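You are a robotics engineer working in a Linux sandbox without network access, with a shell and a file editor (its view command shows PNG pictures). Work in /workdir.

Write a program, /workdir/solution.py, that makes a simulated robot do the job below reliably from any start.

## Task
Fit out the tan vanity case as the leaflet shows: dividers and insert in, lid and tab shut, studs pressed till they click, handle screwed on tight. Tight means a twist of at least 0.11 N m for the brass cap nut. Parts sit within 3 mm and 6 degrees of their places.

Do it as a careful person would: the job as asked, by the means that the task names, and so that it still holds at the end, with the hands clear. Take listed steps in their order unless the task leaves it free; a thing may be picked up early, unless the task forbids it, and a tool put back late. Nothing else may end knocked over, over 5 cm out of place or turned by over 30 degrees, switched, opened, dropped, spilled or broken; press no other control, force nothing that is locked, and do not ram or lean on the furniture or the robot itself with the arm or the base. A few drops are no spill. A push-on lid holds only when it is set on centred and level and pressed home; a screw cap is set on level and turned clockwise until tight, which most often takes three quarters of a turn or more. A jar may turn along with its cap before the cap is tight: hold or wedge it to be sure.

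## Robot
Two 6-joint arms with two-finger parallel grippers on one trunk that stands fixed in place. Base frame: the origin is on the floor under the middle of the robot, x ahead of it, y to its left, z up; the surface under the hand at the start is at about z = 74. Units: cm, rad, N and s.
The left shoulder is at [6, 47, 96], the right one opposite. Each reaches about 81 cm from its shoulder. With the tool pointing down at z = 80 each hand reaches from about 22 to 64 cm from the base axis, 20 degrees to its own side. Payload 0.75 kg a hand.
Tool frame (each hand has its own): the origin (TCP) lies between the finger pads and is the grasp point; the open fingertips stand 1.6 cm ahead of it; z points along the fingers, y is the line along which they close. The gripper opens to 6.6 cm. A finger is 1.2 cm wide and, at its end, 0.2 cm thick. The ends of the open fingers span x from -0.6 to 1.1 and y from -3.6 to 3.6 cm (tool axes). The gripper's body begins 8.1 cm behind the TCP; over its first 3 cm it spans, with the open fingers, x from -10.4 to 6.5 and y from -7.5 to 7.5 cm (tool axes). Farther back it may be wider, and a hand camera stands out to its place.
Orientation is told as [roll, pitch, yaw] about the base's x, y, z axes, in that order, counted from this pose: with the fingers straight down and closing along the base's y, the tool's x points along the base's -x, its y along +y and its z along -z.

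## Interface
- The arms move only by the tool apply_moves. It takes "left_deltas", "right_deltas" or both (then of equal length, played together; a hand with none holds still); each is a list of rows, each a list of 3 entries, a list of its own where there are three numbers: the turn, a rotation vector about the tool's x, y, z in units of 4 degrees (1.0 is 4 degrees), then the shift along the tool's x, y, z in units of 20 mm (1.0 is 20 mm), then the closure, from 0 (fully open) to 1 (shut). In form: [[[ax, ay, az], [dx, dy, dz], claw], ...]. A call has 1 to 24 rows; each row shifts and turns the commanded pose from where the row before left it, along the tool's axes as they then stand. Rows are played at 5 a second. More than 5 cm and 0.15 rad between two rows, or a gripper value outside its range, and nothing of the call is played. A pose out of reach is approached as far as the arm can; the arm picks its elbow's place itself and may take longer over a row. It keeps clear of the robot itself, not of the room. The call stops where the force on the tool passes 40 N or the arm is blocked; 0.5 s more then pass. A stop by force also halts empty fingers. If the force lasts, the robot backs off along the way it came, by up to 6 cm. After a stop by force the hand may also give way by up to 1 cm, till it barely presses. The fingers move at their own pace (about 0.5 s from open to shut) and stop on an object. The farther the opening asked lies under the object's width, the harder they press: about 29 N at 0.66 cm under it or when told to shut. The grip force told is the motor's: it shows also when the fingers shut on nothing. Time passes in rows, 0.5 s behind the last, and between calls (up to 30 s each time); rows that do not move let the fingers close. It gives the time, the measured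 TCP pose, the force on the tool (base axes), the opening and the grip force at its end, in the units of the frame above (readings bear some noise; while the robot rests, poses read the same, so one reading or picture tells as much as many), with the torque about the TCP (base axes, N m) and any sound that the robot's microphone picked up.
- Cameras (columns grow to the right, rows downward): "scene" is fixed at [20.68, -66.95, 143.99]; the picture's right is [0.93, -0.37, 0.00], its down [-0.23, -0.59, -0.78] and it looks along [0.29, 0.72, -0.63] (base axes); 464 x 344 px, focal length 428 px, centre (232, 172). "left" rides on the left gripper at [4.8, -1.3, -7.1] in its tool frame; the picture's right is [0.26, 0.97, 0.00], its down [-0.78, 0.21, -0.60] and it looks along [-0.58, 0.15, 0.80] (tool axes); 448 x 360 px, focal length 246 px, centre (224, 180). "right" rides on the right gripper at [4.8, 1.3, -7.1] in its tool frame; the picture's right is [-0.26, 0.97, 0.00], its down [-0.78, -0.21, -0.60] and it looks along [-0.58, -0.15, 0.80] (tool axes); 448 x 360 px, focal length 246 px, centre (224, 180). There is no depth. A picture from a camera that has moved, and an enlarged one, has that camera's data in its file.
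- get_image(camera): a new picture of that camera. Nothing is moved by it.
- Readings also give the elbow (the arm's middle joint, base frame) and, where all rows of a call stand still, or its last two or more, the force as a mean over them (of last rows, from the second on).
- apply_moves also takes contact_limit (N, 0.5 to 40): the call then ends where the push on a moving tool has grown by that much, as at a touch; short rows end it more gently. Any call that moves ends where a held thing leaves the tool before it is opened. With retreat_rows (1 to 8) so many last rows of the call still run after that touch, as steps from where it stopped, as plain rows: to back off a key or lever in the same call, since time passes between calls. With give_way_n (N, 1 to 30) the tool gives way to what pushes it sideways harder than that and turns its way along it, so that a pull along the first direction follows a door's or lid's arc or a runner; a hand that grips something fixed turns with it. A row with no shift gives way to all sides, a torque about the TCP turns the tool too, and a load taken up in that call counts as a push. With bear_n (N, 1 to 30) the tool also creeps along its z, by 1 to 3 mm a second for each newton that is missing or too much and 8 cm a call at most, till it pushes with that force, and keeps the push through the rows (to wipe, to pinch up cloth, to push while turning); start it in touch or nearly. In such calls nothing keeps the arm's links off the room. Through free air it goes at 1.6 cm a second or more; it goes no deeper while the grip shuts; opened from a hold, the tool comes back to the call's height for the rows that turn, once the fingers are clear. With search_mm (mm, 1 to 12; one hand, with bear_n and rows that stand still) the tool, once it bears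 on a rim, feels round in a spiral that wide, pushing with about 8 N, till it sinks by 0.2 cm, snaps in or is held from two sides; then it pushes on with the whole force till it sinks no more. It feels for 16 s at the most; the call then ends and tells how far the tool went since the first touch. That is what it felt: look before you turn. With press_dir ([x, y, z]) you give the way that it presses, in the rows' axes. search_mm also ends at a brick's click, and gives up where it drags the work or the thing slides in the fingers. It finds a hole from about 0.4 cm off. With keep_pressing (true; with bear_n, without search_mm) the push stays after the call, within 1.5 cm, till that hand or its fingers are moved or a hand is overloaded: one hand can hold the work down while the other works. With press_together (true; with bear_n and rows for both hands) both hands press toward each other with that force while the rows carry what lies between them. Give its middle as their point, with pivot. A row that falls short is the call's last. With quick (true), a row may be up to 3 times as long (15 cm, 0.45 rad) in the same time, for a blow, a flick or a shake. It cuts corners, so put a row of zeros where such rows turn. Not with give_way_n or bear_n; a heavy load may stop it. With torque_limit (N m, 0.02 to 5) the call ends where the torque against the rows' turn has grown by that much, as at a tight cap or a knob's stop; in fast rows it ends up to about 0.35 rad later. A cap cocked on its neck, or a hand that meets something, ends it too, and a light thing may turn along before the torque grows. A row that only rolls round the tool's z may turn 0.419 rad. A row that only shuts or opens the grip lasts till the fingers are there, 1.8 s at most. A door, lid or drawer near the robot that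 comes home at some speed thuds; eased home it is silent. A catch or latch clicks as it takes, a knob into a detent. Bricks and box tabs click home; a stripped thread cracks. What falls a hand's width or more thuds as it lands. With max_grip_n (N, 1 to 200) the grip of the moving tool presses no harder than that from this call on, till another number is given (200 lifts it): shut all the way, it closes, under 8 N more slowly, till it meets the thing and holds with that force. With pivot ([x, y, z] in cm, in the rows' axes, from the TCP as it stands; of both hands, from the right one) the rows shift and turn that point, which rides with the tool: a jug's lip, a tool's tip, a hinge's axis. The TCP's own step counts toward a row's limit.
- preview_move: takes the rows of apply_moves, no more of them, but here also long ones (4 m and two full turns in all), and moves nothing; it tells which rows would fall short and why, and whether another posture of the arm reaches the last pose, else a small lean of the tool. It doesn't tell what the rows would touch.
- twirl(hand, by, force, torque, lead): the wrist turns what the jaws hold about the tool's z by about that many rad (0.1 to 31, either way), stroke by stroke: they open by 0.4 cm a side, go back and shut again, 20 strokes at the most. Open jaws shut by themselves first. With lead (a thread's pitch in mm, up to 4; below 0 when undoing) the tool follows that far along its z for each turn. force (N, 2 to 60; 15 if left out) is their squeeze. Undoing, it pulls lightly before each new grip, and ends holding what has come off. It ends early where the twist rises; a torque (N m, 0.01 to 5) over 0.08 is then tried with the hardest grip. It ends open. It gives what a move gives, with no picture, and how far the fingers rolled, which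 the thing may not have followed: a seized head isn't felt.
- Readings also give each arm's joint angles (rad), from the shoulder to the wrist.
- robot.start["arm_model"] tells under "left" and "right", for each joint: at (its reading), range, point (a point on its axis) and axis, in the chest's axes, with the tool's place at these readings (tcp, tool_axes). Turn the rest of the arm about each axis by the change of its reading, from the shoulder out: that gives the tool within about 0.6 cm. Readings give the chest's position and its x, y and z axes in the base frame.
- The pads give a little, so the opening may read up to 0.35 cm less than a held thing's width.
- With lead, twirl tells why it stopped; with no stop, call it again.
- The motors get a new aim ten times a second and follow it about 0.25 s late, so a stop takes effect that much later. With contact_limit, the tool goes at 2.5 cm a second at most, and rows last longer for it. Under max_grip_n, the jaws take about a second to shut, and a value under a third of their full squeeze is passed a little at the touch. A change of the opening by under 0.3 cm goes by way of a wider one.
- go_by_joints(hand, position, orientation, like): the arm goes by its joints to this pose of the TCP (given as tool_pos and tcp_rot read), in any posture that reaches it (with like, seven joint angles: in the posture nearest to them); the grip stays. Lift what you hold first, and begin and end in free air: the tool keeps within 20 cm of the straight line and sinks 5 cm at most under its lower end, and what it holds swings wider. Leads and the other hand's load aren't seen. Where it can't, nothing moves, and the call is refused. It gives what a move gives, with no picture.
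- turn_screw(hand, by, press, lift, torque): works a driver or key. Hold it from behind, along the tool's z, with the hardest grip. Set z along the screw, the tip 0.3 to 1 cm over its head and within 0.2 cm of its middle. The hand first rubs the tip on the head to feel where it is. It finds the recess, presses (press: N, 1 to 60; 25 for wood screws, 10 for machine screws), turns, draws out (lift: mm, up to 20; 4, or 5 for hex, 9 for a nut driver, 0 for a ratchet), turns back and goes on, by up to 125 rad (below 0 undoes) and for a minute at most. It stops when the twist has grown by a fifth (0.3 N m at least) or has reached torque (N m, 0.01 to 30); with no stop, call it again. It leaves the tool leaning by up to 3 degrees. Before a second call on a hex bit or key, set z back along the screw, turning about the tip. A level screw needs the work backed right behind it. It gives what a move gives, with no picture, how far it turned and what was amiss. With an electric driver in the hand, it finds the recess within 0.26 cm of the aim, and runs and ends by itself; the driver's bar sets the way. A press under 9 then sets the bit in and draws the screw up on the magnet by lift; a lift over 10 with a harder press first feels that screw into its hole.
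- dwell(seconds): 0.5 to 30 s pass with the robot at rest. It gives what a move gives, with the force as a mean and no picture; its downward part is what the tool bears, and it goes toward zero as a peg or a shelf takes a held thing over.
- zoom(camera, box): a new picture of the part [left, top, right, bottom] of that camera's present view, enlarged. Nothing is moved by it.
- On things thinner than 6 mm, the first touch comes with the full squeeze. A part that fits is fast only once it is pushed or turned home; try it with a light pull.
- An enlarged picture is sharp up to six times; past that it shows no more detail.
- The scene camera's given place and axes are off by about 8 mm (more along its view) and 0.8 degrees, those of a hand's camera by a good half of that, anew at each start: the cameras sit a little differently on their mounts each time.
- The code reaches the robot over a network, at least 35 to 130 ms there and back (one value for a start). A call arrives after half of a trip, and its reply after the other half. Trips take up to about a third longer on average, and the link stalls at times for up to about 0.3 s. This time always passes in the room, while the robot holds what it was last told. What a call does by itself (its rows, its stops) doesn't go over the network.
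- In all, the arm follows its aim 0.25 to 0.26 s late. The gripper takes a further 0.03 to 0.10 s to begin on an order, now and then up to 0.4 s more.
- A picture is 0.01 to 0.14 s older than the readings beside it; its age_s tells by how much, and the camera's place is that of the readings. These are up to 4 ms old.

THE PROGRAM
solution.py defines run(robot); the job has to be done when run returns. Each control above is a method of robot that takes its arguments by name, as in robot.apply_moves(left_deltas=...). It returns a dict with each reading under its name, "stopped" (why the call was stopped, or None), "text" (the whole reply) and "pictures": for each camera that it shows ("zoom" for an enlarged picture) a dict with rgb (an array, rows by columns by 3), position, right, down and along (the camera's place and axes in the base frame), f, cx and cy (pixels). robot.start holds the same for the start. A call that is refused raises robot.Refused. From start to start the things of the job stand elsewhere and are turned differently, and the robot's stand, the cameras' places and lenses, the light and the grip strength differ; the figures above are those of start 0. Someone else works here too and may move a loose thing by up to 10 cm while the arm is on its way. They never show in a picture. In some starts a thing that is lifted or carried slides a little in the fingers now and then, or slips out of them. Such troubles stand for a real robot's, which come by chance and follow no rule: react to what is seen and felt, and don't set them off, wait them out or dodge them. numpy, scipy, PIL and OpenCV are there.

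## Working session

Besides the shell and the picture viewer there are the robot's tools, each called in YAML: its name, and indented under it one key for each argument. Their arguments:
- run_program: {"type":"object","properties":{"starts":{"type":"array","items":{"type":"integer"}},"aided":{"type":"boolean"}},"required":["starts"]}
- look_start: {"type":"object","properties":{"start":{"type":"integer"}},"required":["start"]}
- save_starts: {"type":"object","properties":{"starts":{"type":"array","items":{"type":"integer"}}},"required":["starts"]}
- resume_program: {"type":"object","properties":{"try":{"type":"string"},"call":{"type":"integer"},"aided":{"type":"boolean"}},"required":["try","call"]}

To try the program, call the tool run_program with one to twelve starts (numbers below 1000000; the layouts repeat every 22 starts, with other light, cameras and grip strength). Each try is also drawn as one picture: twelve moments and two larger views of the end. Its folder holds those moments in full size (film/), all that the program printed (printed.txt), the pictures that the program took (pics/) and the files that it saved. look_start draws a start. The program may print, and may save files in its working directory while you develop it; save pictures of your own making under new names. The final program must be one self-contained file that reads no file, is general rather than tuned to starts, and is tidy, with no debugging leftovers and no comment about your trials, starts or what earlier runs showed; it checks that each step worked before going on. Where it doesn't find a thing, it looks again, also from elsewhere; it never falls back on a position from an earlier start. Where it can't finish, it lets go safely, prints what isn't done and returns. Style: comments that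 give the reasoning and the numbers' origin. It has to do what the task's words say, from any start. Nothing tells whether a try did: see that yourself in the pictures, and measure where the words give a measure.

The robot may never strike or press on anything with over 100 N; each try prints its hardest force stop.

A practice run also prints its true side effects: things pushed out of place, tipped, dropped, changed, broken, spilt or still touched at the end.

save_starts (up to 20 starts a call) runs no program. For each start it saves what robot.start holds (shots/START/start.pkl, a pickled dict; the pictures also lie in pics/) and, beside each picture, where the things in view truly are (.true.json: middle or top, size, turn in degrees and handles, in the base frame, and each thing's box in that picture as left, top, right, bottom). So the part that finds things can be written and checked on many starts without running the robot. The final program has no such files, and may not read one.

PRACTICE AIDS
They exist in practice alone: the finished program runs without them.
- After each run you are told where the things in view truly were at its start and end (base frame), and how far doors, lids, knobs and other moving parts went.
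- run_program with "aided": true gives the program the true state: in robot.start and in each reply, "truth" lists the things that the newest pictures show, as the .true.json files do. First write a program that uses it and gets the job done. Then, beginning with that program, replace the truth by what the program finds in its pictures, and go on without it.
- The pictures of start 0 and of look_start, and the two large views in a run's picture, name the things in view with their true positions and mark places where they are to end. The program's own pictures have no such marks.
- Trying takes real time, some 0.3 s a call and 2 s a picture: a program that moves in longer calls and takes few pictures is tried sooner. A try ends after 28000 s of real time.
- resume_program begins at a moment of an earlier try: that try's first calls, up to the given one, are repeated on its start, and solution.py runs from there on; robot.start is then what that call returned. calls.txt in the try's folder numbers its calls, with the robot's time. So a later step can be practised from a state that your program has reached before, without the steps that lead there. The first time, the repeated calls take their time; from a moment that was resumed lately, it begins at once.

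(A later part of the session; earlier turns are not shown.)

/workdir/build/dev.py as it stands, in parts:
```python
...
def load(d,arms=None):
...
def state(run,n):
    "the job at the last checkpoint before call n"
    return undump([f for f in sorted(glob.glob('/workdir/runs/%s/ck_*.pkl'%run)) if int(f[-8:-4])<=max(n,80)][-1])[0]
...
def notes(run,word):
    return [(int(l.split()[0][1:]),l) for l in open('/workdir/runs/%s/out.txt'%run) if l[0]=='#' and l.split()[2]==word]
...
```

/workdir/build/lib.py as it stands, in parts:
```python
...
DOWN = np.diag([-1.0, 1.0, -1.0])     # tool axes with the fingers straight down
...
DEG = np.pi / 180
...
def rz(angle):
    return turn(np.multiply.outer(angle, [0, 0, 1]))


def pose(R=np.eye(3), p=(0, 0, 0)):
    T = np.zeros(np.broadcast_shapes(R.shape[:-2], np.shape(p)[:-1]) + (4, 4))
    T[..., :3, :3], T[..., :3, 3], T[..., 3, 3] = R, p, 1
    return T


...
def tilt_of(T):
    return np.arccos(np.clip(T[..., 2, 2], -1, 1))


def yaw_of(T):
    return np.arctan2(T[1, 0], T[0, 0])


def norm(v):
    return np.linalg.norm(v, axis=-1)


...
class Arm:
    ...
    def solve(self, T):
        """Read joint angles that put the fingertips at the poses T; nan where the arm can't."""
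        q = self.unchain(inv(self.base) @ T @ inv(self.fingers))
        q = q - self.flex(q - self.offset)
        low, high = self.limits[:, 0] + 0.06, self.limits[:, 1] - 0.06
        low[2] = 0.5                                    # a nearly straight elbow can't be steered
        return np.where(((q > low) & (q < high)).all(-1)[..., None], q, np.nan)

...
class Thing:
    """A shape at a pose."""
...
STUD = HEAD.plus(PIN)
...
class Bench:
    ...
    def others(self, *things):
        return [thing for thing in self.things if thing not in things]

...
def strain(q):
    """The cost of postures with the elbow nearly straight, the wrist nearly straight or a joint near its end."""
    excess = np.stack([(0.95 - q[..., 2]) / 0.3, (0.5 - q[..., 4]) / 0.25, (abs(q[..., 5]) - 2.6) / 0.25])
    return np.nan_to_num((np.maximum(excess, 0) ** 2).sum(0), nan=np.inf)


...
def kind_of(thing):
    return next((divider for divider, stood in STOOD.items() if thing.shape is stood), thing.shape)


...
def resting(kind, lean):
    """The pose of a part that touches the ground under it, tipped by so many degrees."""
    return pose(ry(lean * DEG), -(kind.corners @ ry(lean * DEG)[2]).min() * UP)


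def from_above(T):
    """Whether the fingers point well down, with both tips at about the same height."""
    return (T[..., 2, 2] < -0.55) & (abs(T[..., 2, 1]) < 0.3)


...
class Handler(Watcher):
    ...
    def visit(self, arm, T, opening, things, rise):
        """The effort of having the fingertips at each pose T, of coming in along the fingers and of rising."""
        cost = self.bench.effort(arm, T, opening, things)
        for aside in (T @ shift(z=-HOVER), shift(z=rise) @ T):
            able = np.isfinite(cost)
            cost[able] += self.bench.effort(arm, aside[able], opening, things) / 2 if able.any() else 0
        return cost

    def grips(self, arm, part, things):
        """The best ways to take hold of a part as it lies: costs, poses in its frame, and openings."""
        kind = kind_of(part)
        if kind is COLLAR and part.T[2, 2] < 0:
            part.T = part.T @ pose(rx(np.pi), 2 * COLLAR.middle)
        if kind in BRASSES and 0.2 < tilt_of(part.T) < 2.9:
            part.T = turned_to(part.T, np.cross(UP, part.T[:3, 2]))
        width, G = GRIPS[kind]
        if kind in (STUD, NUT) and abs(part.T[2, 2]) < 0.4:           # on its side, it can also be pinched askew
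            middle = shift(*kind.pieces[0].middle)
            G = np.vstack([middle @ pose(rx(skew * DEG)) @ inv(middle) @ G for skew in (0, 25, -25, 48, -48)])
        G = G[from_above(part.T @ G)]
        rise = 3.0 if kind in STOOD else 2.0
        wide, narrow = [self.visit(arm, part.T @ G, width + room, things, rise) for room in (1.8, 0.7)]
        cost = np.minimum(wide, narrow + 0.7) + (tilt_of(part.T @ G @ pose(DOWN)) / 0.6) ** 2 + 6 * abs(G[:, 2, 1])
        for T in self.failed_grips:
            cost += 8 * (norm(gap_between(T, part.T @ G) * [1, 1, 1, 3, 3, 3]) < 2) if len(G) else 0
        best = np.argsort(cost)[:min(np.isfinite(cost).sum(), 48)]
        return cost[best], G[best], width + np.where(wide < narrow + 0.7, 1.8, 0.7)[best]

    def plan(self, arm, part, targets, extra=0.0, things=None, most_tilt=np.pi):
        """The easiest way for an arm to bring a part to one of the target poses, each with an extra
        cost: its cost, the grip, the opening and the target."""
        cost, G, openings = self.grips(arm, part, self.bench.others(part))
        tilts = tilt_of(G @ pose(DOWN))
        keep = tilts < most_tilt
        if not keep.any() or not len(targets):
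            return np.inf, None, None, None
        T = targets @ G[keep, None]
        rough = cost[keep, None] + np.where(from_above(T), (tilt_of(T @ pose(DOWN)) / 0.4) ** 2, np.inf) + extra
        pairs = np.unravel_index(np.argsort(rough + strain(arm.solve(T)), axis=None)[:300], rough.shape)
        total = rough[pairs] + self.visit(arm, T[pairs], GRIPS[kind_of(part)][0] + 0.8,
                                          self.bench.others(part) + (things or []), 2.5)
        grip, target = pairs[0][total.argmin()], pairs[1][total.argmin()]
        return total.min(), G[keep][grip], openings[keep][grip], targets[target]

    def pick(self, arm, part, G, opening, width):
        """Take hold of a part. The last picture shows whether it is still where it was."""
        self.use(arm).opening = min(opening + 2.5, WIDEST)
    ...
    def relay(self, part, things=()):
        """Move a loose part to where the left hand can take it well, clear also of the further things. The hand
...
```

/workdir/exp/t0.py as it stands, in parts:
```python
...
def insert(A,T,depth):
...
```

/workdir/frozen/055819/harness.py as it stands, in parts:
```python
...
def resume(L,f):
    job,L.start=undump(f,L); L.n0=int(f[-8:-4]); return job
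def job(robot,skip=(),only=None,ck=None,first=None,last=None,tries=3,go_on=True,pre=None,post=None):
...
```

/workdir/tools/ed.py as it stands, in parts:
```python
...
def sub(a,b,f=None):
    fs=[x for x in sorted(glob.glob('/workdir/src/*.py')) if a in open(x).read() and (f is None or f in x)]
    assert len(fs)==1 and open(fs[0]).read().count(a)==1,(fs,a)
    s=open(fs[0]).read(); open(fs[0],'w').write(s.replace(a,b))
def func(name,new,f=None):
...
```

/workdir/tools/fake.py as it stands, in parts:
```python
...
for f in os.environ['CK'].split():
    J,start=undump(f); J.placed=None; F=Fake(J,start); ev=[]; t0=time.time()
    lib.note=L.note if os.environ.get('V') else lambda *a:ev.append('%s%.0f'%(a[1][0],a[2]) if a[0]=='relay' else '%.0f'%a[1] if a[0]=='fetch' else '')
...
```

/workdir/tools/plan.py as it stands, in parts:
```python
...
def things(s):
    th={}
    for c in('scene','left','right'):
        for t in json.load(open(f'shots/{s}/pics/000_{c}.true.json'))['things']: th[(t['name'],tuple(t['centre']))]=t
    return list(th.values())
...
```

```bash
cd /workdir; sed -i 's/J,start=undump(f); J.placed=None;/J,start=undump(f); J.placed=None; J.failed_grips=[];/' tools/fake.py; sed -i 's/job,L.start=undump(f,L); L.n0=int(f\[-8:-4\]); return job/job,L.start=undump(f,L); L.n0=int(f[-8:-4]); job.__dict__.setdefault("failed_grips",[]); return job/' build/harness.py; cat src/60_bench.py; time tools/two top
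```

```text
# ---------------------------------------------------------------- the bench, and ways across it

def clutter(views, known, spots):
    """Two maps of the table in cells of 1 cm: how high things of unknown shape stand, and where it is bare."""
    def judge(flat, darkest):
        def blocked(colours, expected):
            smooth = cv2.GaussianBlur(colours, (0, 0), 1.2)
            like, bright = materials(smooth), smooth.mean(2)
            even = cv2.morphologyEx(bright, cv2.MORPH_GRADIENT, np.ones((3, 3))) < 0.14 * bright
            table = (like[..., GREY] > 0.3) & (bright > darkest) & (bright < 1.2) & even
            free = table | ndimage.binary_dilation((like[..., flat] > 0.3).any(2) | (expected != NOTHING), iterations=3)
            return cv2.morphologyEx(np.uint8(~free), cv2.MORPH_CLOSE, np.ones((9, 9))), np.ones_like(bright)
        return blocked

    def closed(values, size):
        return ndimage.grey_closing(values * 1.0, size)

    ground = np.c_[ROOM[:, :2], [TABLE + 0.5, TABLE + 1]]
    floor = Votes(views, known, ground, 1.0, judge([BRASS], 0.55))
    bare = floor.share[..., 0] < 0.55
    wood = votes_for(SEAT, views, known, ground, 1.0).share[..., 0] > 0.5
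    wood = closed(ndimage.binary_opening(wood, np.ones((2, 2))), 5)
    # Space is free where pictures look through it at the table, at wood, at brass or at a known thing.
    blocked = Votes(views, known, ROOM + 1.5 * UP, 1.0, judge([WOOD, BRASS], 0)).share
    height = closed(np.cumprod(blocked > 0.72, 2).sum(2), 5)
    # Grey things show only by their outlines or by tracked spots, so whatever leaves a trace counts as
    # 5 cm high. The table's front edge and the shadows round known things don't.
    on_table = np.maximum.accumulate(bare.mean(1) > 0.5).cumsum()[:, None] > 1
    crowded = (norm(spots[:, None] - spots) < 4).sum(1) > 2
    spots = spots[crowded & (np.min([thing.distance(spots) for thing in known], 0) > 2.5)]
    tops = np.zeros_like(height)
    cells = np.clip(np.rint(spots[:, :2] - ROOM[0, :2]).astype(int), 0, np.array(tops.shape) - 1)
    np.maximum.at(tops, tuple(cells.T), spots[:, 2] - TABLE)
    apart = np.min([thing.distance(floor.places + np.outer([0, 8, 16], UP)).min(2) for thing in known], 0) > 2.5
    trace = ((blocked[..., 0] > 0.5) | ~bare | (tops > 2.5)) & apart & on_table
    trace = closed(trace > ndimage.maximum_filter(wood, 5), 5)
    # Broad things hide the space above them. The spots tracked on them tell how high they really are.
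    tops = np.maximum.accumulate(ndimage.maximum_filter(tops * trace, (3, 21)))
    height = np.clip(height, np.maximum(tops, 5), np.maximum(tops + 3, 9))
    return np.maximum(height * trace, wood) * on_table, on_table & (trace + wood == 0)


# The hand in the fingertips' frame: the rail that the fingers run on, the camera, the bracket opposite
# it and the motor, after the sizes that the task gives.
HAND = thinned(Shape([block((-2.3, 1.7), (-7.5, 7.5), (-11.6, -9.4), DARK),
                      block((1.7, 6.3), (-3.2, 3.2), (-12, -8.7), DARK),
                      block((-11.8, -2.3), (-2.8, 2.8), (-15.6, -11.1), DARK),
                      block((-3.5, 3.5), (-3.5, 3.5), (-24, -11.6), DARK)]).edges[:, 0], 90)
FINGER_SKIN = np.vstack([FINGER[:4], thinned(FINGERS[0].edges[:, 0], 26)])
SAFE = 2.5                            # clearance that is ample for a move at speed
LIFT = np.array([0, -1, 0, 0, 1, 0])  # raises the hand by about 5 cm for 0.1 rad, and keeps its tilt


def from_robot(points):
    """Distances from the robot's own deck and the arms' footings. Their sizes are those by which preview_move keeps
    the hand off them, and a cm more, since the calibration may shift the whole scene by that much."""
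    x, y, z = np.moveaxis(points, -1, 0)
    return np.minimum(np.maximum(x - 17.5, z - 84), np.maximum(np.hypot(x - 6, abs(y) - 47) - 9, z - 112))


class Bench:
    """The known things on the table, and a field of distances from the table and all else."""

    def __init__(self):
        self.things, self.heights, self.field, self.bare = [], None, None, None

    def chart(self, views, spots):
        self.heights, bare = clutter(views, self.things, spots)
        solid = np.arange(-2.5, 40) < self.heights[..., None]
        self.field = (ndimage.distance_transform_edt(~solid) - ndimage.distance_transform_edt(solid)) + solid - 0.5
        self.bare = ndimage.distance_transform_edt(np.pad(bare, 1))[1:-1, 1:-1] - 0.5

    def others(self, *things):
        return [thing for thing in self.things if thing not in things]

    def height(self, points):
        return ndimage.map_coordinates(self.heights, np.moveaxis(points[..., :2] - ROOM[0, :2], -1, 0), order=0)

    def bareness(self, points):
        """How far the table under each point is bare all round."""
        return ndimage.map_coordinates(self.bare, np.moveaxis(points[..., :2] - ROOM[0, :2], -1, 0), order=1)

    def distance(self, points, things):
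        cells = np.moveaxis(points - [*ROOM[0, :2], TABLE - 2.5], -1, 0)
        out = np.minimum(ndimage.map_coordinates(self.field, cells, order=1, mode="nearest"), from_robot(points)).clip(max=3)
        for thing in things:
            near = points[..., 2] < thing.middle[2] + thing.shape.radius + 3
            out[near] = np.minimum(out[near], thing.distance(points[near]))
        return out

    def clearances(self, arm, q, opening, things):
        """For each posture, the distances of points on the hand and forearm, and what each should have."""
        finger = FINGER_SKIN + [0, opening / 2, 0]
        skin = np.vstack([finger, finger * [1, -1, 1], HAND])
        elbow, wrist = [moved(arm.base, joint) for joint in arm.chain(q + arm.flex(q))[:2]]
        forearm = np.linspace(wrist, elbow, 10, axis=1) - 4.5 * UP
        distances = self.distance(np.concatenate([moved(arm.tip(q), skin), forearm], 1), things)
        # The fingertips are placed to a millimetre and may brush the table; the rest is known more roughly.
        return distances, np.r_[np.interp(-skin[:, 2], [0, 3, 9], [0.1, 0.6, 1.0]), np.ones(10)]

    def effort(self, arm, T, opening, things):
        """How awkward each of a stack of fingertip poses is: 0 when easy, inf when impossible."""
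        q = arm.solve(T)
        cost = strain(q)
        able = np.isfinite(cost)
        if able.any():
            distances, wanted = self.clearances(arm, q[able], opening, things)
            room = ((distances + 0.3) / (wanted + 0.3)).min(1)
            cost[able] += np.where(room > 0.35, 4 * np.maximum(1.4 - room, 0) ** 2, np.inf)
        return cost

    def route(self, arm, goal):
        """A joint path to a goal: straight if that is clear, else rising at the start and sinking at the end.
        Where neither does, as beside the open lid, branches grow at random from both ends till two can be joined."""
        things, chance = self.others(arm.load), np.random.default_rng(0)

        def gaps(path):
            least = self.clearances(arm, path, max(arm.gap, arm.opening), things)[0].min(1)
            if arm.load:
                carried = moved(arm.tip(path) @ arm.hold, arm.load.shape.skin)
                least = np.minimum(least, self.distance(carried, things).min(1))
            return least

        def length(a, b):             # roughly in cm
            return norm((b - a) * [45, 45, 30, 20, 20, 8])

        def price(a, b):
            clear = gaps(densify(np.array([a, b]), 0.025))
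            return length(a, b) * np.mean(1 + 3 * np.maximum(SAFE - clear, 0) ** 2) if clear.min() > floor else np.inf

        floor = min(0.8, gaps(np.array([arm.q, goal])).min() - 0.15)
        trees = [[(0, [arm.q])], [(0, [goal])]]         # each branch is its price and its postures
        for scatter in (0, 0.5, 1, 1, 1.5, 2):
            for tree, rise in itertools.product(trees, (0.06, 0.13, 0.22, 0.33, 0.46) + (0, 0.1, 0.3) * 8 * (scatter > 0)):
                cost, way = tree[chance.integers(len(tree)) if scatter else 0]
                stop = way[-1] + rise * LIFT + scatter * chance.normal(0, [0.1, 0.05, 0.15, 0, 0.1, 0.3])
                stop = np.clip(stop, *(arm.limits + [0.03, -0.03]).T)
                cost += price(way[-1], stop) if stop[2] > 0.5 else np.inf
                tree += [(cost, way + [stop])] * int(cost < np.inf)
            pairs = [(a + b + length(out[-1], back[-1]), a + b, out, back) for a, out in trees[0] for b, back in trees[1]]
            pairs = [pairs[k] for k in chance.permutation(len(pairs))[:60]]
            best, lowest = None, np.inf
            for least, cost, out, back in sorted(pairs, key=lambda pair: pair[0]):
                if least < lowest and (cost := cost + price(out[-1], back[-1])) < lowest:
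                    best, lowest = out + back[::-1], cost
            if best:
                return densify(np.array(best), 0.025)
        raise Setback("no clear way for the %s arm" % arm.name)

    def go(self, arm, T):
        goal = arm.solve(T)
        if np.isnan(goal).any():
            raise Setback("out of the %s arm's reach" % arm.name)
        arm.follow(self.route(arm, goal), 2.5 if arm.load else 3.5)

    def inspect(self, arm, thing, count=2, width=None):
        """Views of a thing from different sides. They show width cm, or else the thing with a margin."""
        width = width or 2 * thing.shape.radius + 9
        if not arm.load:
            arm.opening = WIDEST
        heading, slant, far = [a.ravel() for a in np.meshgrid(np.arange(0, 360, 24) * DEG,
                                                              np.array([18, 32, 46, 58]) * DEG, [1, 1.3, 1.7])]
        # The thing is sighted 20 degrees off the fingers' line, where they leave the picture free.
        aim = (inv(arm.fingers) @ arm.mount)[:3, 3] + np.outer(far * np.clip(width, 16, 27), ry(-20 * DEG) @ UP)
        T = pose(rz(heading) @ ry(20 * DEG - slant) @ DOWN, thing.middle) @ pose(p=-aim)
        q, things = arm.solve(T), self.others(arm.load)
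        cost = strain(q) / 3 + 1.5 * far + 2 * abs(slant - 0.65)
        points, sights = moved(thing.T, thing.shape.skin[:24]), np.zeros((len(T), 3))
        for k in np.flatnonzero(np.isfinite(cost)):
            camera = arm.tcp(q[k]) @ arm.mount
            rays, local = points - camera[:3, 3], moved(inv(camera), points)
            carried = [Thing(arm.load.shape, T[k] @ arm.hold)] if arm.load else []
            hand = fingers_at(T[k], arm.gap if arm.load else WIDEST) + carried
            seen = cast(camera[:3, 3], unit(rays), self.others(thing, arm.load) + hand)[0] > norm(rays) - 0.5
            seen &= (abs(local[:, :2]) < local[:, 2:] * [0.88, 0.7]).all(1)       # the picture's half sizes over f
            seen &= from_robot(np.linspace(points, camera[:3, 3], 20)).min(0) > 0.3
            room = min([self.clearances(arm, q[k:k + 1], WIDEST, things)[0].min()]
                       + [self.distance(moved(load.T, load.shape.skin), things).min() for load in carried])
            cost[k] += 6 * (1 - seen.mean()) if room > 2 and seen.any() else np.inf
            sights[k] = unit(rays.mean(0))
        views = []
        while len(views) < count and np.isfinite(cost.min()):
            k = np.nanargmin(cost + 0.3 * abs(q - arm.q).max(1))
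            self.go(arm, T[k])
            views.append(snap(arm, thing.middle, width))
            cost += 12 * np.maximum(sights @ sights[k] - 0.55, 0)
        if not views:
            raise Setback("the %s hand can't get a view there" % arm.name)
        return views


def strain(q):
    """The cost of postures with the elbow nearly straight, the wrist nearly straight or a joint near its end."""
    excess = np.stack([(0.95 - q[..., 2]) / 0.3, (0.5 - q[..., 4]) / 0.25, (abs(q[..., 5]) - 2.6) / 0.25])
    return np.nan_to_num((np.maximum(excess, 0) ** 2).sum(0), nan=np.inf)
23 [72.7 12.9] 163 [-0.1 -0.3] d [75, 90] case [9] bare [4.8] inf
23 [59.7 13.2] 90 [-0. -1.] d [63, 81] case [9] bare [5.7] inf
23 [40.1 10.6] 180 [0. 0.] d [50, 67] case [4] bare [9.1] inf l47>165  inf l45>165  inf l45>165  inf l45>165 
23 [58.8 16.9] 163 [-0.3 -0.1] d [61, 83] case [5] bare [3.3] inf
23 [69.8 12.4] 180 [-0. -0.] d [73, 87] case [9] bare [6.1] inf
26 [66.7 -9.9] 90 [ 0.7 -0.7] d [83, 71] case [9] bare [8.5] inf
26 [ 71.9 -16.6] 90 [0.9 0.4] d [92, 73] case [9] bare [5.6] inf
28 [ 31.3 -15.9] 180 [-0. -0.] d [68, 40] case [9] bare [6.4] inf r46>165  inf l46>165  inf l46>165  inf l46>165 
28 [31.4 -3.8] 180 [-0.  0.] d [57, 50] case [9] bare [-0.5] inf l46>165  inf l46>165  inf l46>165  inf l46>165 
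30 [63.8 -5. ] 90 [0.9 0.4] d [78, 71] case [9] bare [8.5] inf
32 [60.2  6.3] 180 [-0.  0.] d [68, 76] case [9] bare [11.5] inf
[11  0 39  8  2] 48.672093868255615
27 [66.5 -4.3] 163 [-0.1  0.3] d [79, 74] case [9] bare [10.] inf
27 [50.8  4.3] 163 [0.3 0. ] d [62, 68] case [9] bare [7.8] inf l47>165  inf l46>165  inf l46>165  inf l46>165 
27 [ 71.5 -12.2] 180 [-0.  0.] d [88, 74] case [9] bare [6.] inf
33 [65.9  5.8] 90 [-0.7 -0.8] d [73, 80] case [9] bare [11.6] inf
33 [69.8  9. ] 90 [-0.2  1. ] d [74, 85] case [9] bare [7.7] inf
[ 5  0 41 14] 53.177544832229614
real	0m53.790s
user	1m37.792s
sys	0m4.712s
```

```bash
cd /workdir/build; cat dev.py | head -60; cat > ../tmp/t1.py <<'E'
from dev import *
r='032_start28'; n=[n for n,l in notes(r,'=====') if 'stud 1' in l][0]; J=state(r,n); J.failed_grips=[]
p=Thing(STUD,pose(rz(1.),[31.3,-15.9,74])@resting(STUD,180)); J.bench.things.append(p)
lib.note=lambda *a:print(*a)
J.lift=lambda *a:None
def sd(arm,T):
    l=tilt_of(T)/DEG; p.T=pose(rz(np.arctan2(T[1,2],T[0,2])),[*T[:2,3],74])@resting(STUD,0 if l<45 else 90 if l<115 else 163)
J.set_down=sd
print('case',J.case.T[:3,3],yaw_of(J.case.T))
for k in range(3):
    J.relay(p)
    c,G,o=J.grips(J.left,p,J.bench.others(p))
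    print(c.round(1),(tilt_of(G@pose(DOWN))/DEG).round(),(tilt_of(p.T@G@pose(DOWN))/DEG).round())
E
python - <../tmp/t1.py
```

```text
import sys,os,glob,pickle,time,json
sys.path.insert(0,'/workdir/build')
import lib
from lib import *
np.set_printoptions(precision=2,suppress=True,linewidth=200)
lib.note=lambda *a:None
def TP(x,y,z,yaw=0,pit=0,rol=0): return pose(rz(yaw*DEG)@ry(pit*DEG)@rx(rol*DEG)@DOWN,[x,y,z])
class Stub: pass
def load(d,arms=None):
    "views of a run, with the arms given or fresh ones"
    d='/workdir/runs/'+d; log=pickle.load(open(d+'/log.pkl','rb'))
    if arms is None:
        R=Stub(); R.start=log[0][2]; arms=[Arm(R,h) for h in('left','right')]
        for A in arms: A.robot=None
    fs=sorted((f for f in glob.glob(d+'/pics/*.png') if int(os.path.basename(f).split('_')[0])>0),key=lambda f:int(os.path.basename(f).split('_')[0]))
    fs=fs[len(fs)-sum(bool(r['pictures']) for n,k,r in log[1:]):]
    V=[];i=0
    for n,k,r in log:
        if 'left_tool_pos' in r:
            for A in arms: A.read(r)
        if r['pictures'] and n!='start':
            f=fs[i]; i+=1
            if k['camera']=='scene': continue
            p=dict(list(r['pictures'].values())[0]); p['rgb']=cv2.imread(f)[...,::-1].copy()
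            v=View(arms[k['camera']=='right'],p); v.file=f; v.n=int(os.path.basename(f).split('_')[0]); v.truth=r.get('truth'); V.append(v)
    return arms,V,log
def survey(d,fresh=False):
    f='/workdir/tmp/sv_%s.pkl'%d
    if os.path.exists(f) and not fresh: return pickle.load(open(f,'rb'))
    arms,V,log=load(d); V=[v for v in V[:38] if v.f<300]
    for A in arms: A.white=table_colour([v for v in V if v.arm is A])
    X=calibrate(arms,V); tr={}
    for n,k,r in log:
        for t in r.get('truth') or []: tr[(t['name'],)+tuple(np.round(t['centre']))]=t
    out=(arms,V,X,list(tr.values())); pickle.dump(out,open(f,'wb')); return out
RUNS=['025_start%d'%s for s in(0,1,2,6,7,8,9,10)]+['004_start3','004_start5','031_start4','031_start11']
STAND = Shape([block((-5, 5), (-3.6, 3.6), (0, 0.6), WOOD)]+ [block((-3.5, 3.5), (y - 0.25, y + 0.25), (0.6, 2), WOOD) for y in (-2.7, -1.7, 1.7, 2.7)])
def true_things(tr,case=OPEN):
    K={'vanity case':(case,3.9,0),'long divider':(LONG,2.2,0),'short divider':(SHORT,2.2,0),'insert':(INSERT,1.3,0),'leather handle':(HANDLE,1.5,0),'collar':(COLLAR,.35,0),'cap nut':(NUT,1,0),'corner stud':(STUD,.85,0),'divider stand':(STAND,1,90)}
    out=[]
    for t in tr:
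        for k,(s,h,a) in K.items():
            if t['name'].endswith(k):
                th=Thing(s,pose(rz(((t.get('yaw') or 0)+a)*DEG),np.array(t['centre'])-[0,0,h])); th.name=k; th.tilt=t.get('tilt') or 0; out.append(th)
    return out
def draw(v,things,k=2):
    im=cv2.resize(v.rgb[...,::-1],None,fx=k,fy=k,interpolation=cv2.INTER_CUBIC); im=np.clip(im*(150/v.arm.white.max()),0,255).astype(np.uint8); al=things+fingers_in(v)
    for th in al:
        e=th.shape.edges; P=moved(th.T,e[:,0]); r=P-v.camera[:3,3]; f=np.einsum('nkj,nj->nk',e[:,2:]@th.T[:3,:3].T,r)
        m=((f[:,0]*f[:,1]<0)|(th.shape.kinds<0))&v.holds(v.project(P))
        if not m.any(): continue
        d,_,_=cast(v.camera[:3,3],unit(r[m]),al)
        for u in v.project(P[m][d>norm(r[m])-0.15]): cv2.circle(im,tuple(np.round(((u+.5)*k-.5)*16).astype(int).tolist()),14,(0,255,0),-1,cv2.LINE_AA,4)
    cv2.putText(im,str(getattr(v,'n','')),(3,14),0,.5,(0,255,255)); return im
def sheet(ims,cols,f='/workdir/tmp/m.png'):
    ims=list(ims); ims+=[ims[0]*0]*(-len(ims)%cols); cv2.imwrite(f,np.vstack([np.hstack(ims[i:i+cols]) for i in range(0,len(ims),cols)]))
def tune(make,p0,sets,names=None,iters=4,reach=0.3,sig=0.15):
    """Fit shape parameters. sets: list of (thing, views, others, spread, hands). Edge points are assumed to keep to their plane."""
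    p=np.array(p0,float)
    for it in range(iters):
case [46.59 21.82 74.03] 2.71933793067517
relay right 19.749576874829074 [36.    4.   75.02] 105.0 150.0
[ 0.   0.   0.5  0.5  0.5  1.2  1.4  2.5  2.5  2.5  2.5  3.   3.1  3.1  3.1  3.1  3.1  3.5  3.6  3.9  3.9  4.5  4.5  4.5  4.5  5.   5.   5.   5.   5.8  6.5  6.7  7.  48.3] [ 90.  90. 115. 115.  65.  55. 130.  90.  90.  90.  90. 140. 113. 113. 113.  67. 113.  45.  67. 126.  67.  90.  90.  90.  90.  59. 106. 106.  74. 115. 134.  67. 130. 121.] [ 0.  0. 25. 25. 25. 35. 40.  0.  0.  0.  0. 50. 25. 25. 25. 25. 25. 45. 25. 40. 25.  0.  0.  0.  0. 35. 25. 25. 25. 40. 50. 35. 40. 50.]
relay left 9.974513835961764 [26.    2.   74.69] 89.99999999999999 89.99999999999999
[ 0.   0.   0.5  0.5  1.2  1.2  1.7  2.5  2.5  2.5  2.5  3.1  3.1  3.1  3.1  3.7  3.7  3.7  3.9  4.2  4.4  4.5  4.5  4.5  4.5  5.   5.   5.   5.   5.6  5.6  5.6  5.6  6.9  8.2 25.8 52.6] [ 90.  90.  65.  65.  55.  55.  45.  90.  90.  90.  90.  67.  67.  67.  67.  59.  59.  59.  40.  50.  50.  90.  90.  90.  90.  74.  74.  74.  74. 106.  46.  67.  67. 106. 113.  62.  59.] [ 0.  0. 25. 25. 35. 35. 45.  0.  0.  0.  0. 25. 25. 25. 25. 35. 35. 35. 50. 45. 45.  0.  0.  0.  0. 25. 25. 25. 25. 25. 50. 35. 35. 25. 25. 45. 50.]
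relay left 7.653689112760969 [26.  2. 74.] 0.0 39.99999999999999
[0.  0.  0.  0.  0.  0.  0.  0.1 0.1 0.1 0.1 0.1 0.1 0.1 0.1 0.1 0.1 0.3 0.3 0.3 0.3 0.3 0.3 0.3 0.4 0.5 0.6 0.7 0.7 0.7 0.7 0.8 0.8 0.8 0.8 0.8 0.8 0.9 1.  1.  1.  1.1 1.4 1.4 1.4 1.4 1.7 1.7] [ 0.  0.  0.  0.  0.  0.  0.  0. 10. 10. 10. 10. 10. 10. 10. 10. 10. 20. 20. 20. 20. 20. 20. 20. 20. 20.  0. 10. 10. 10. 10. 30. 30. 30. 30. 30. 30.  0. 20. 20. 20.  0. 40. 40. 40. 40. 45. 45.] [ 0.  0.  0.  0.  0.  0.  0.  0. 10. 10. 10. 10. 10. 10. 10. 10. 10. 20. 20. 20. 20. 20. 20. 20. 20. 20.  0. 10. 10. 10. 10. 30. 30. 30. 30. 30. 30.  0. 20. 20. 20.  0. 40. 40. 40. 40. 45. 45.]
```

```bash
cd /workdir; cat tools/ed.py; python - <<'E'
import sys; sys.path.insert(0,'/workdir/tools'); from ed import *
sub("best = np.argsort(cost)[:min(np.isfinite(cost).sum(), 48)]","best = np.argsort(cost)[:np.isfinite(cost).sum()]")
sub('"""The best ways to take hold of a part as it lies: costs, poses in its frame, and openings."""','"""The ways to take hold of a part as it lies, the best first: costs, poses in its frame, and openings."""')
func('plan','''    def plan(self, arm, part, targets, extra=0.0, things=None, most_tilt=np.pi):
        """The easiest way for an arm to bring a part to one of the target poses, each with an extra
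        cost: its cost, the grip, the opening and the target."""
        cost, G, openings = self.grips(arm, part, self.bench.others(part))
        # A round part may arrive spun any way. Counted from the side that the hand comes from, many grips are alike.
        spins = pose(rz(-np.arctan2(G[:, 1, 2], G[:, 0, 2] + 1e-6) * (part.shape in BRASSES)))
        keep = np.unique((spins @ G).round(3) + 0.0, return_index=True, axis=0)[1]
        keep = keep[tilt_of(G[keep] @ pose(DOWN)) < most_tilt]
        if not len(keep) or not len(targets):
            return np.inf, None, None, None
        T = targets @ (spins @ G)[keep, None]
        rough = cost[keep, None] + np.where(from_above(T), (tilt_of(T @ pose(DOWN)) / 0.4) ** 2, np.inf) + extra
        pairs = np.unravel_index(np.argsort(rough + strain(arm.solve(T)), axis=None)[:400], rough.shape)
        total = rough[pairs] + self.visit(arm, T[pairs], GRIPS[kind_of(part)][0] + 0.8,
                                          self.bench.others(part) + (things or []), 2.5)
        grip, target = keep[pairs[0][total.argmin()]], pairs[1][total.argmin()]
        return total.min(), G[grip], openings[grip], targets[target] @ spins[grip]
''')
E
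time tools/two top; cd build; python - <../tmp/t1.py | grep relay
```

```text
import re,glob
def sub(a,b,f=None):
    fs=[x for x in sorted(glob.glob('/workdir/src/*.py')) if a in open(x).read() and (f is None or f in x)]
    assert len(fs)==1 and open(fs[0]).read().count(a)==1,(fs,a)
    s=open(fs[0]).read(); open(fs[0],'w').write(s.replace(a,b))
def func(name,new,f=None):
    "replace a whole def (method or function) by new text"
    pat=re.compile(r'^( *)def %s\(.*?\n(?=\n*(?:\1(?![ \n])|[^ \n]|\Z))'%name,re.S|re.M)
    fs=[x for x in sorted(glob.glob('/workdir/src/*.py')) if re.search(r'^ {0,4}def %s\('%name,open(x).read(),re.M) and (f is None or f in x)]
    assert len(fs)==1,(fs,name)
    L=open(fs[0]).read().split('\n'); i=next(k for k,l in enumerate(L) if re.match(r' {0,4}def %s\('%name,l)); ind=len(L[i])-len(L[i].lstrip()); j=i+1
    while j<len(L) and (not L[j].strip() or len(L[j])-len(L[j].lstrip())>ind): j+=1
    while not L[j-1].strip(): j-=1
    new=new.strip('\n')
    L[i:j+(0 if new else 1)]=new.split('\n') if new else []; open(fs[0],'w').write('\n'.join(L))
23 [72.7 12.9] 163 [-0.1 -0.3] d [75, 90] case [9] bare [4.8] inf
23 [59.7 13.2] 90 [-0. -1.] d [63, 81] case [9] bare [5.7] inf
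23 [58.8 16.9] 163 [-0.3 -0.1] d [61, 83] case [5] bare [3.3] inf
23 [69.8 12.4] 180 [-0. -0.] d [73, 87] case [9] bare [6.1] inf
26 [ 68.8 -20.1] 90 [-0.5  0.9] d [92, 68] case [9] bare [8.7] inf
26 [66.7 -9.9] 90 [ 0.7 -0.7] d [83, 71] case [9] bare [8.5] inf
26 [ 71.9 -16.6] 90 [0.9 0.4] d [92, 73] case [9] bare [5.6] inf
30 [63.8 -5. ] 90 [0.9 0.4] d [78, 71] case [9] bare [8.5] inf
32 [63.4 -2.6] 90 [-1.  -0.2] d [76, 73] case [9] bare [12.9] inf
32 [60.2  6.3] 180 [-0.  0.] d [68, 76] case [9] bare [11.5] inf
[10  0 50] 35.623191595077515
27 [66.5 -4.3] 163 [-0.1  0.3] d [79, 74] case [9] bare [10.] inf
27 [ 71.5 -12.2] 180 [-0.  0.] d [88, 74] case [9] bare [6.] inf
27 [66.4 -5.5] 90 [-1.   0.1] d [80, 73] case [9] bare [9.9] inf
33 [65.9  5.8] 90 [-0.7 -0.8] d [73, 80] case [9] bare [11.6] inf
33 [68.3 11.8] 90 [-0.9 -0.4] d [72, 86] case [9] bare [9.2] inf
33 [69.8  9. ] 90 [-0.2  1. ] d [74, 85] case [9] bare [7.7] inf
[ 6  0 53  1] 43.74868583679199
relay left 16.856801082126925 [30.   30.   75.02] 105.0 140.0
relay left 9.481157556440813 [32. 28. 74.] 0.0 45.00000000000001
relay left 0.025197075969691552 [32. 28. 74.] 0.0 0.0
real	0m44.396s
user	1m16.327s
sys	0m3.880s
```

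```bash
cd /workdir/build; ls ../runs | tr '\n' ' '; cat > ../tmp/t2.py <<'E'
from dev import *
for d in sorted(glob.glob('/workdir/runs/0*_start*')):
    try: log=pickle.load(open(d+'/log.pkl','rb'))
    except Exception: continue
    prev=None
    for i,(n,k,r) in enumerate(log):
        if 'left_tool_pos' in r: tips=[np.array(r[h+'_tool_pos']) for h in('left','right')]
        tr=r.get('truth')
        if not tr: continue
        if prev is None: prev={}
        names={}
        for t in tr: names.setdefault(t['name'],[]).append(np.array(t['centre']))
        for nm,cs in names.items():
            old=prev.setdefault(nm,[])
            for c in cs:
                if i>80 and old and min(norm((c-o)[:2]) for o in old)>3 and min(norm(c-t) for t in tips)>9 and c[2]<76.5 and 'div' not in nm:
                    o=min(old,key=lambda o:norm(c-o)); print(d.split('/')[-1],i,nm,o.round(),c.round(1),[round(float(norm((c-s)[:2]))) for s in([6,47,0],[6,-47,0])])
                if not old or min(norm(c-o) for o in old)>.5: old.append(c)
E
python - <../tmp/t2.py | head -70
```

```text
002_start0 003_start3 004_start3 004_start5 005_start5 006_start5 007_start5 008_start5 009_start5 010_start5 011_start5 012_start5 012_start9 013_start9 014_start5 015_start5 016_start5 017_start5 018_start5 019_start5 020_start5 021_start5 022_start5 023_start5 024_start5 025_start0 025_start1 025_start10 025_start11 025_start2 025_start4 025_start6 025_start7 025_start8 025_start9 026_start0 026_start1 026_start10 026_start3 026_start5 026_start6 026_start8 026_start9 027_start6 028_start0 028_start1 028_start11 028_start2 028_start3 028_start5 028_start7 028_start9 029_start10 029_start3 029_start5 029_start6 030_start3 031_start0 031_start1 031_start11 031_start2 031_start3 031_start4 031_start7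 031_start8 032_start23 032_start24 032_start26 032_start27 032_start28 032_start29 032_start30 032_start31 032_start32 032_start33 006_start5 105 cream jewellery insert [46. 18. 86.] [55.7 16.7 75.3] [58, 81]
029_start3 441 brass bearing [ 52. -34.  75.] [ 52.5 -40.5  74.8] [99, 47]
029_start5 513 brass bearing [ 52. -28.  75.] [ 52.5 -35.5  74.8] [95, 48]
031_start0 532 brass bearing [ 58. -34.  75.] [ 57.5 -40.5  74.8] [102, 52]
031_start0 657 brass handle collar [36.  0. 75.] [34.9  4.1 74.3] [52, 59]
031_start1 339 brass bearing [ 52. -24.  75.] [ 52.5 -30.5  74.8] [90, 49]
031_start3 560 brass bearing [ 52. -34.  75.] [ 52.5 -40.5  74.8] [99, 47]
031_start3 728 brass cap nut [ 58. -21.  75.] [ 53.5 -29.3  75. ] [90, 51]
031_start8 362 brass bearing [ 52. -34.  75.] [ 52.5 -40.5  74.8] [99, 47]
031_start8 1043 black bearing keeper [ 34. -67.  76.] [ 34.5 -73.2  75.8] [124, 39]
031_start8 1045 red thumb nut [ 26. -66.  75.] [ 26.  -73.5  74.7] [122, 33]
032_start23 325 brass handle collar [46.  6. 74.] [51.6  8.5 74.3] [60, 72]
032_start23 409 brass bearing [ 52. -24.  75.] [ 52.5 -30.5  74.8] [90, 49]
032_start27 323 brass bearing [ 52. -36.  75.] [ 52.5 -28.5  74.8] [89, 50]
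032_start27 605 brass cap nut [ 59. -22.  75.] [ 65.2 -20.5  75. ] [90, 65]
032_start31 403 brass handle collar [29. -4. 74.] [ 29.  -13.5  74.3] [65, 41]
032_start31 627 brass bearing [ 58. -18.  75.] [ 57.5 -25.5  74.8] [89, 56]
032_start33 257 brass corner stud [59. 14. 75.] [57.7  5.4 74.8] [66, 74]
```

```bash
cd /workdir; time tools/fk 23 24 26 27 28 29 30 31 32 33
```

```text
032_start24 stan divi 2 divi 2 inse 0 lid tab stud 1 stud 0 stud 0 stud inf l11 6 coll 3 coll 7 r2 1 hand 0 cap  inf r1 0 cap  inf r5 0 | 1047 s, cpu 15
032_start27 stan divi 2 divi 2 inse 0 lid tab stud 0 stud 0 stud 0 stud inf r4 0 coll 4 coll 5 hand 0 cap  inf r1 0 cap  inf r2 0 | 959 s, cpu 12
032_start29 stan divi 2 divi 2 inse 0 lid tab stud 0 stud 0 stud 0 stud inf r1 0 coll 0 coll inf r2 0 hand 3 cap  0 cap  inf r1 0 | 962 s, cpu 13
032_start31 stan divi 2 divi 2 inse 0 lid tab stud 0 stud 0 stud 0 stud 3 coll 0 coll 6 l8 2 hand 2 cap  0 cap  inf r7 0 | 944 s, cpu 13
032_start33 divi 2 divi 2 inse 0 lid tab stud 0 stud 1 stud 1 stud 2 coll 0 coll 1 hand 0 cap  0 cap  1 | 806 s, cpu 9
032_start23 stan l0 divi 2 divi 2 inse 0 lid tab stud 0 stud 0 stud 3 stud inf r1 0 coll 0 coll inf r9 1 hand 0 cap  0 cap  inf l4 0 | 1023 s, cpu 15
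032_start26 stan l2 divi 2 divi 2 inse 0 lid tab stud 3 stud 3 stud inf r1 0 stud inf r3 0 coll inf r5 1 coll inf r2 1 hand 0 cap  inf r0 0 cap  inf r2 0 | 1169 s, cpu 23
032_start28 stan divi 2 divi 2 inse 0 lid tab stud 0 stud 0 stud 2 stud 3 coll 0 coll 0 hand 0 cap  0 cap  2 | 836 s, cpu 12
032_start30 stan l2 divi 2 divi 2 inse 0 lid tab stud 0 stud 10 r2 0 stud inf r1 0 stud inf r1 0 coll 7 r1 1 coll inf r1 1 hand 0 cap  inf r4 0 cap  inf r1 0 | 1184 s, cpu 17
032_start32 stan l2 divi 2 divi inf l1 2 inse 0 lid tab stud 0 stud 0 stud 3 stud inf r1 0 coll 0 coll 1 hand 0 cap  0 cap  inf r1 0 | 1030 s, cpu 14
real	1m21.303s
user	2m21.333s
sys	0m1.805s
```

```bash
cd /workdir; tools/dev "tries=4"; cat solution.py; df -h /workdir | tail -1
```

```text
/workdir/frozen/070643
import os,sys
for k in ('OMP_NUM_THREADS','OPENBLAS_NUM_THREADS','MKL_NUM_THREADS'): os.environ[k]='1'
sys.path.insert(0,'/workdir/frozen/070643')
import harness
S=int(os.getcwd().split("start")[-1].split("_")[0]) if "start" in os.getcwd() else -1
def run(robot): harness.job(robot,tries=4)
/dev/vda        252G  5.3G   76G   7% /
```

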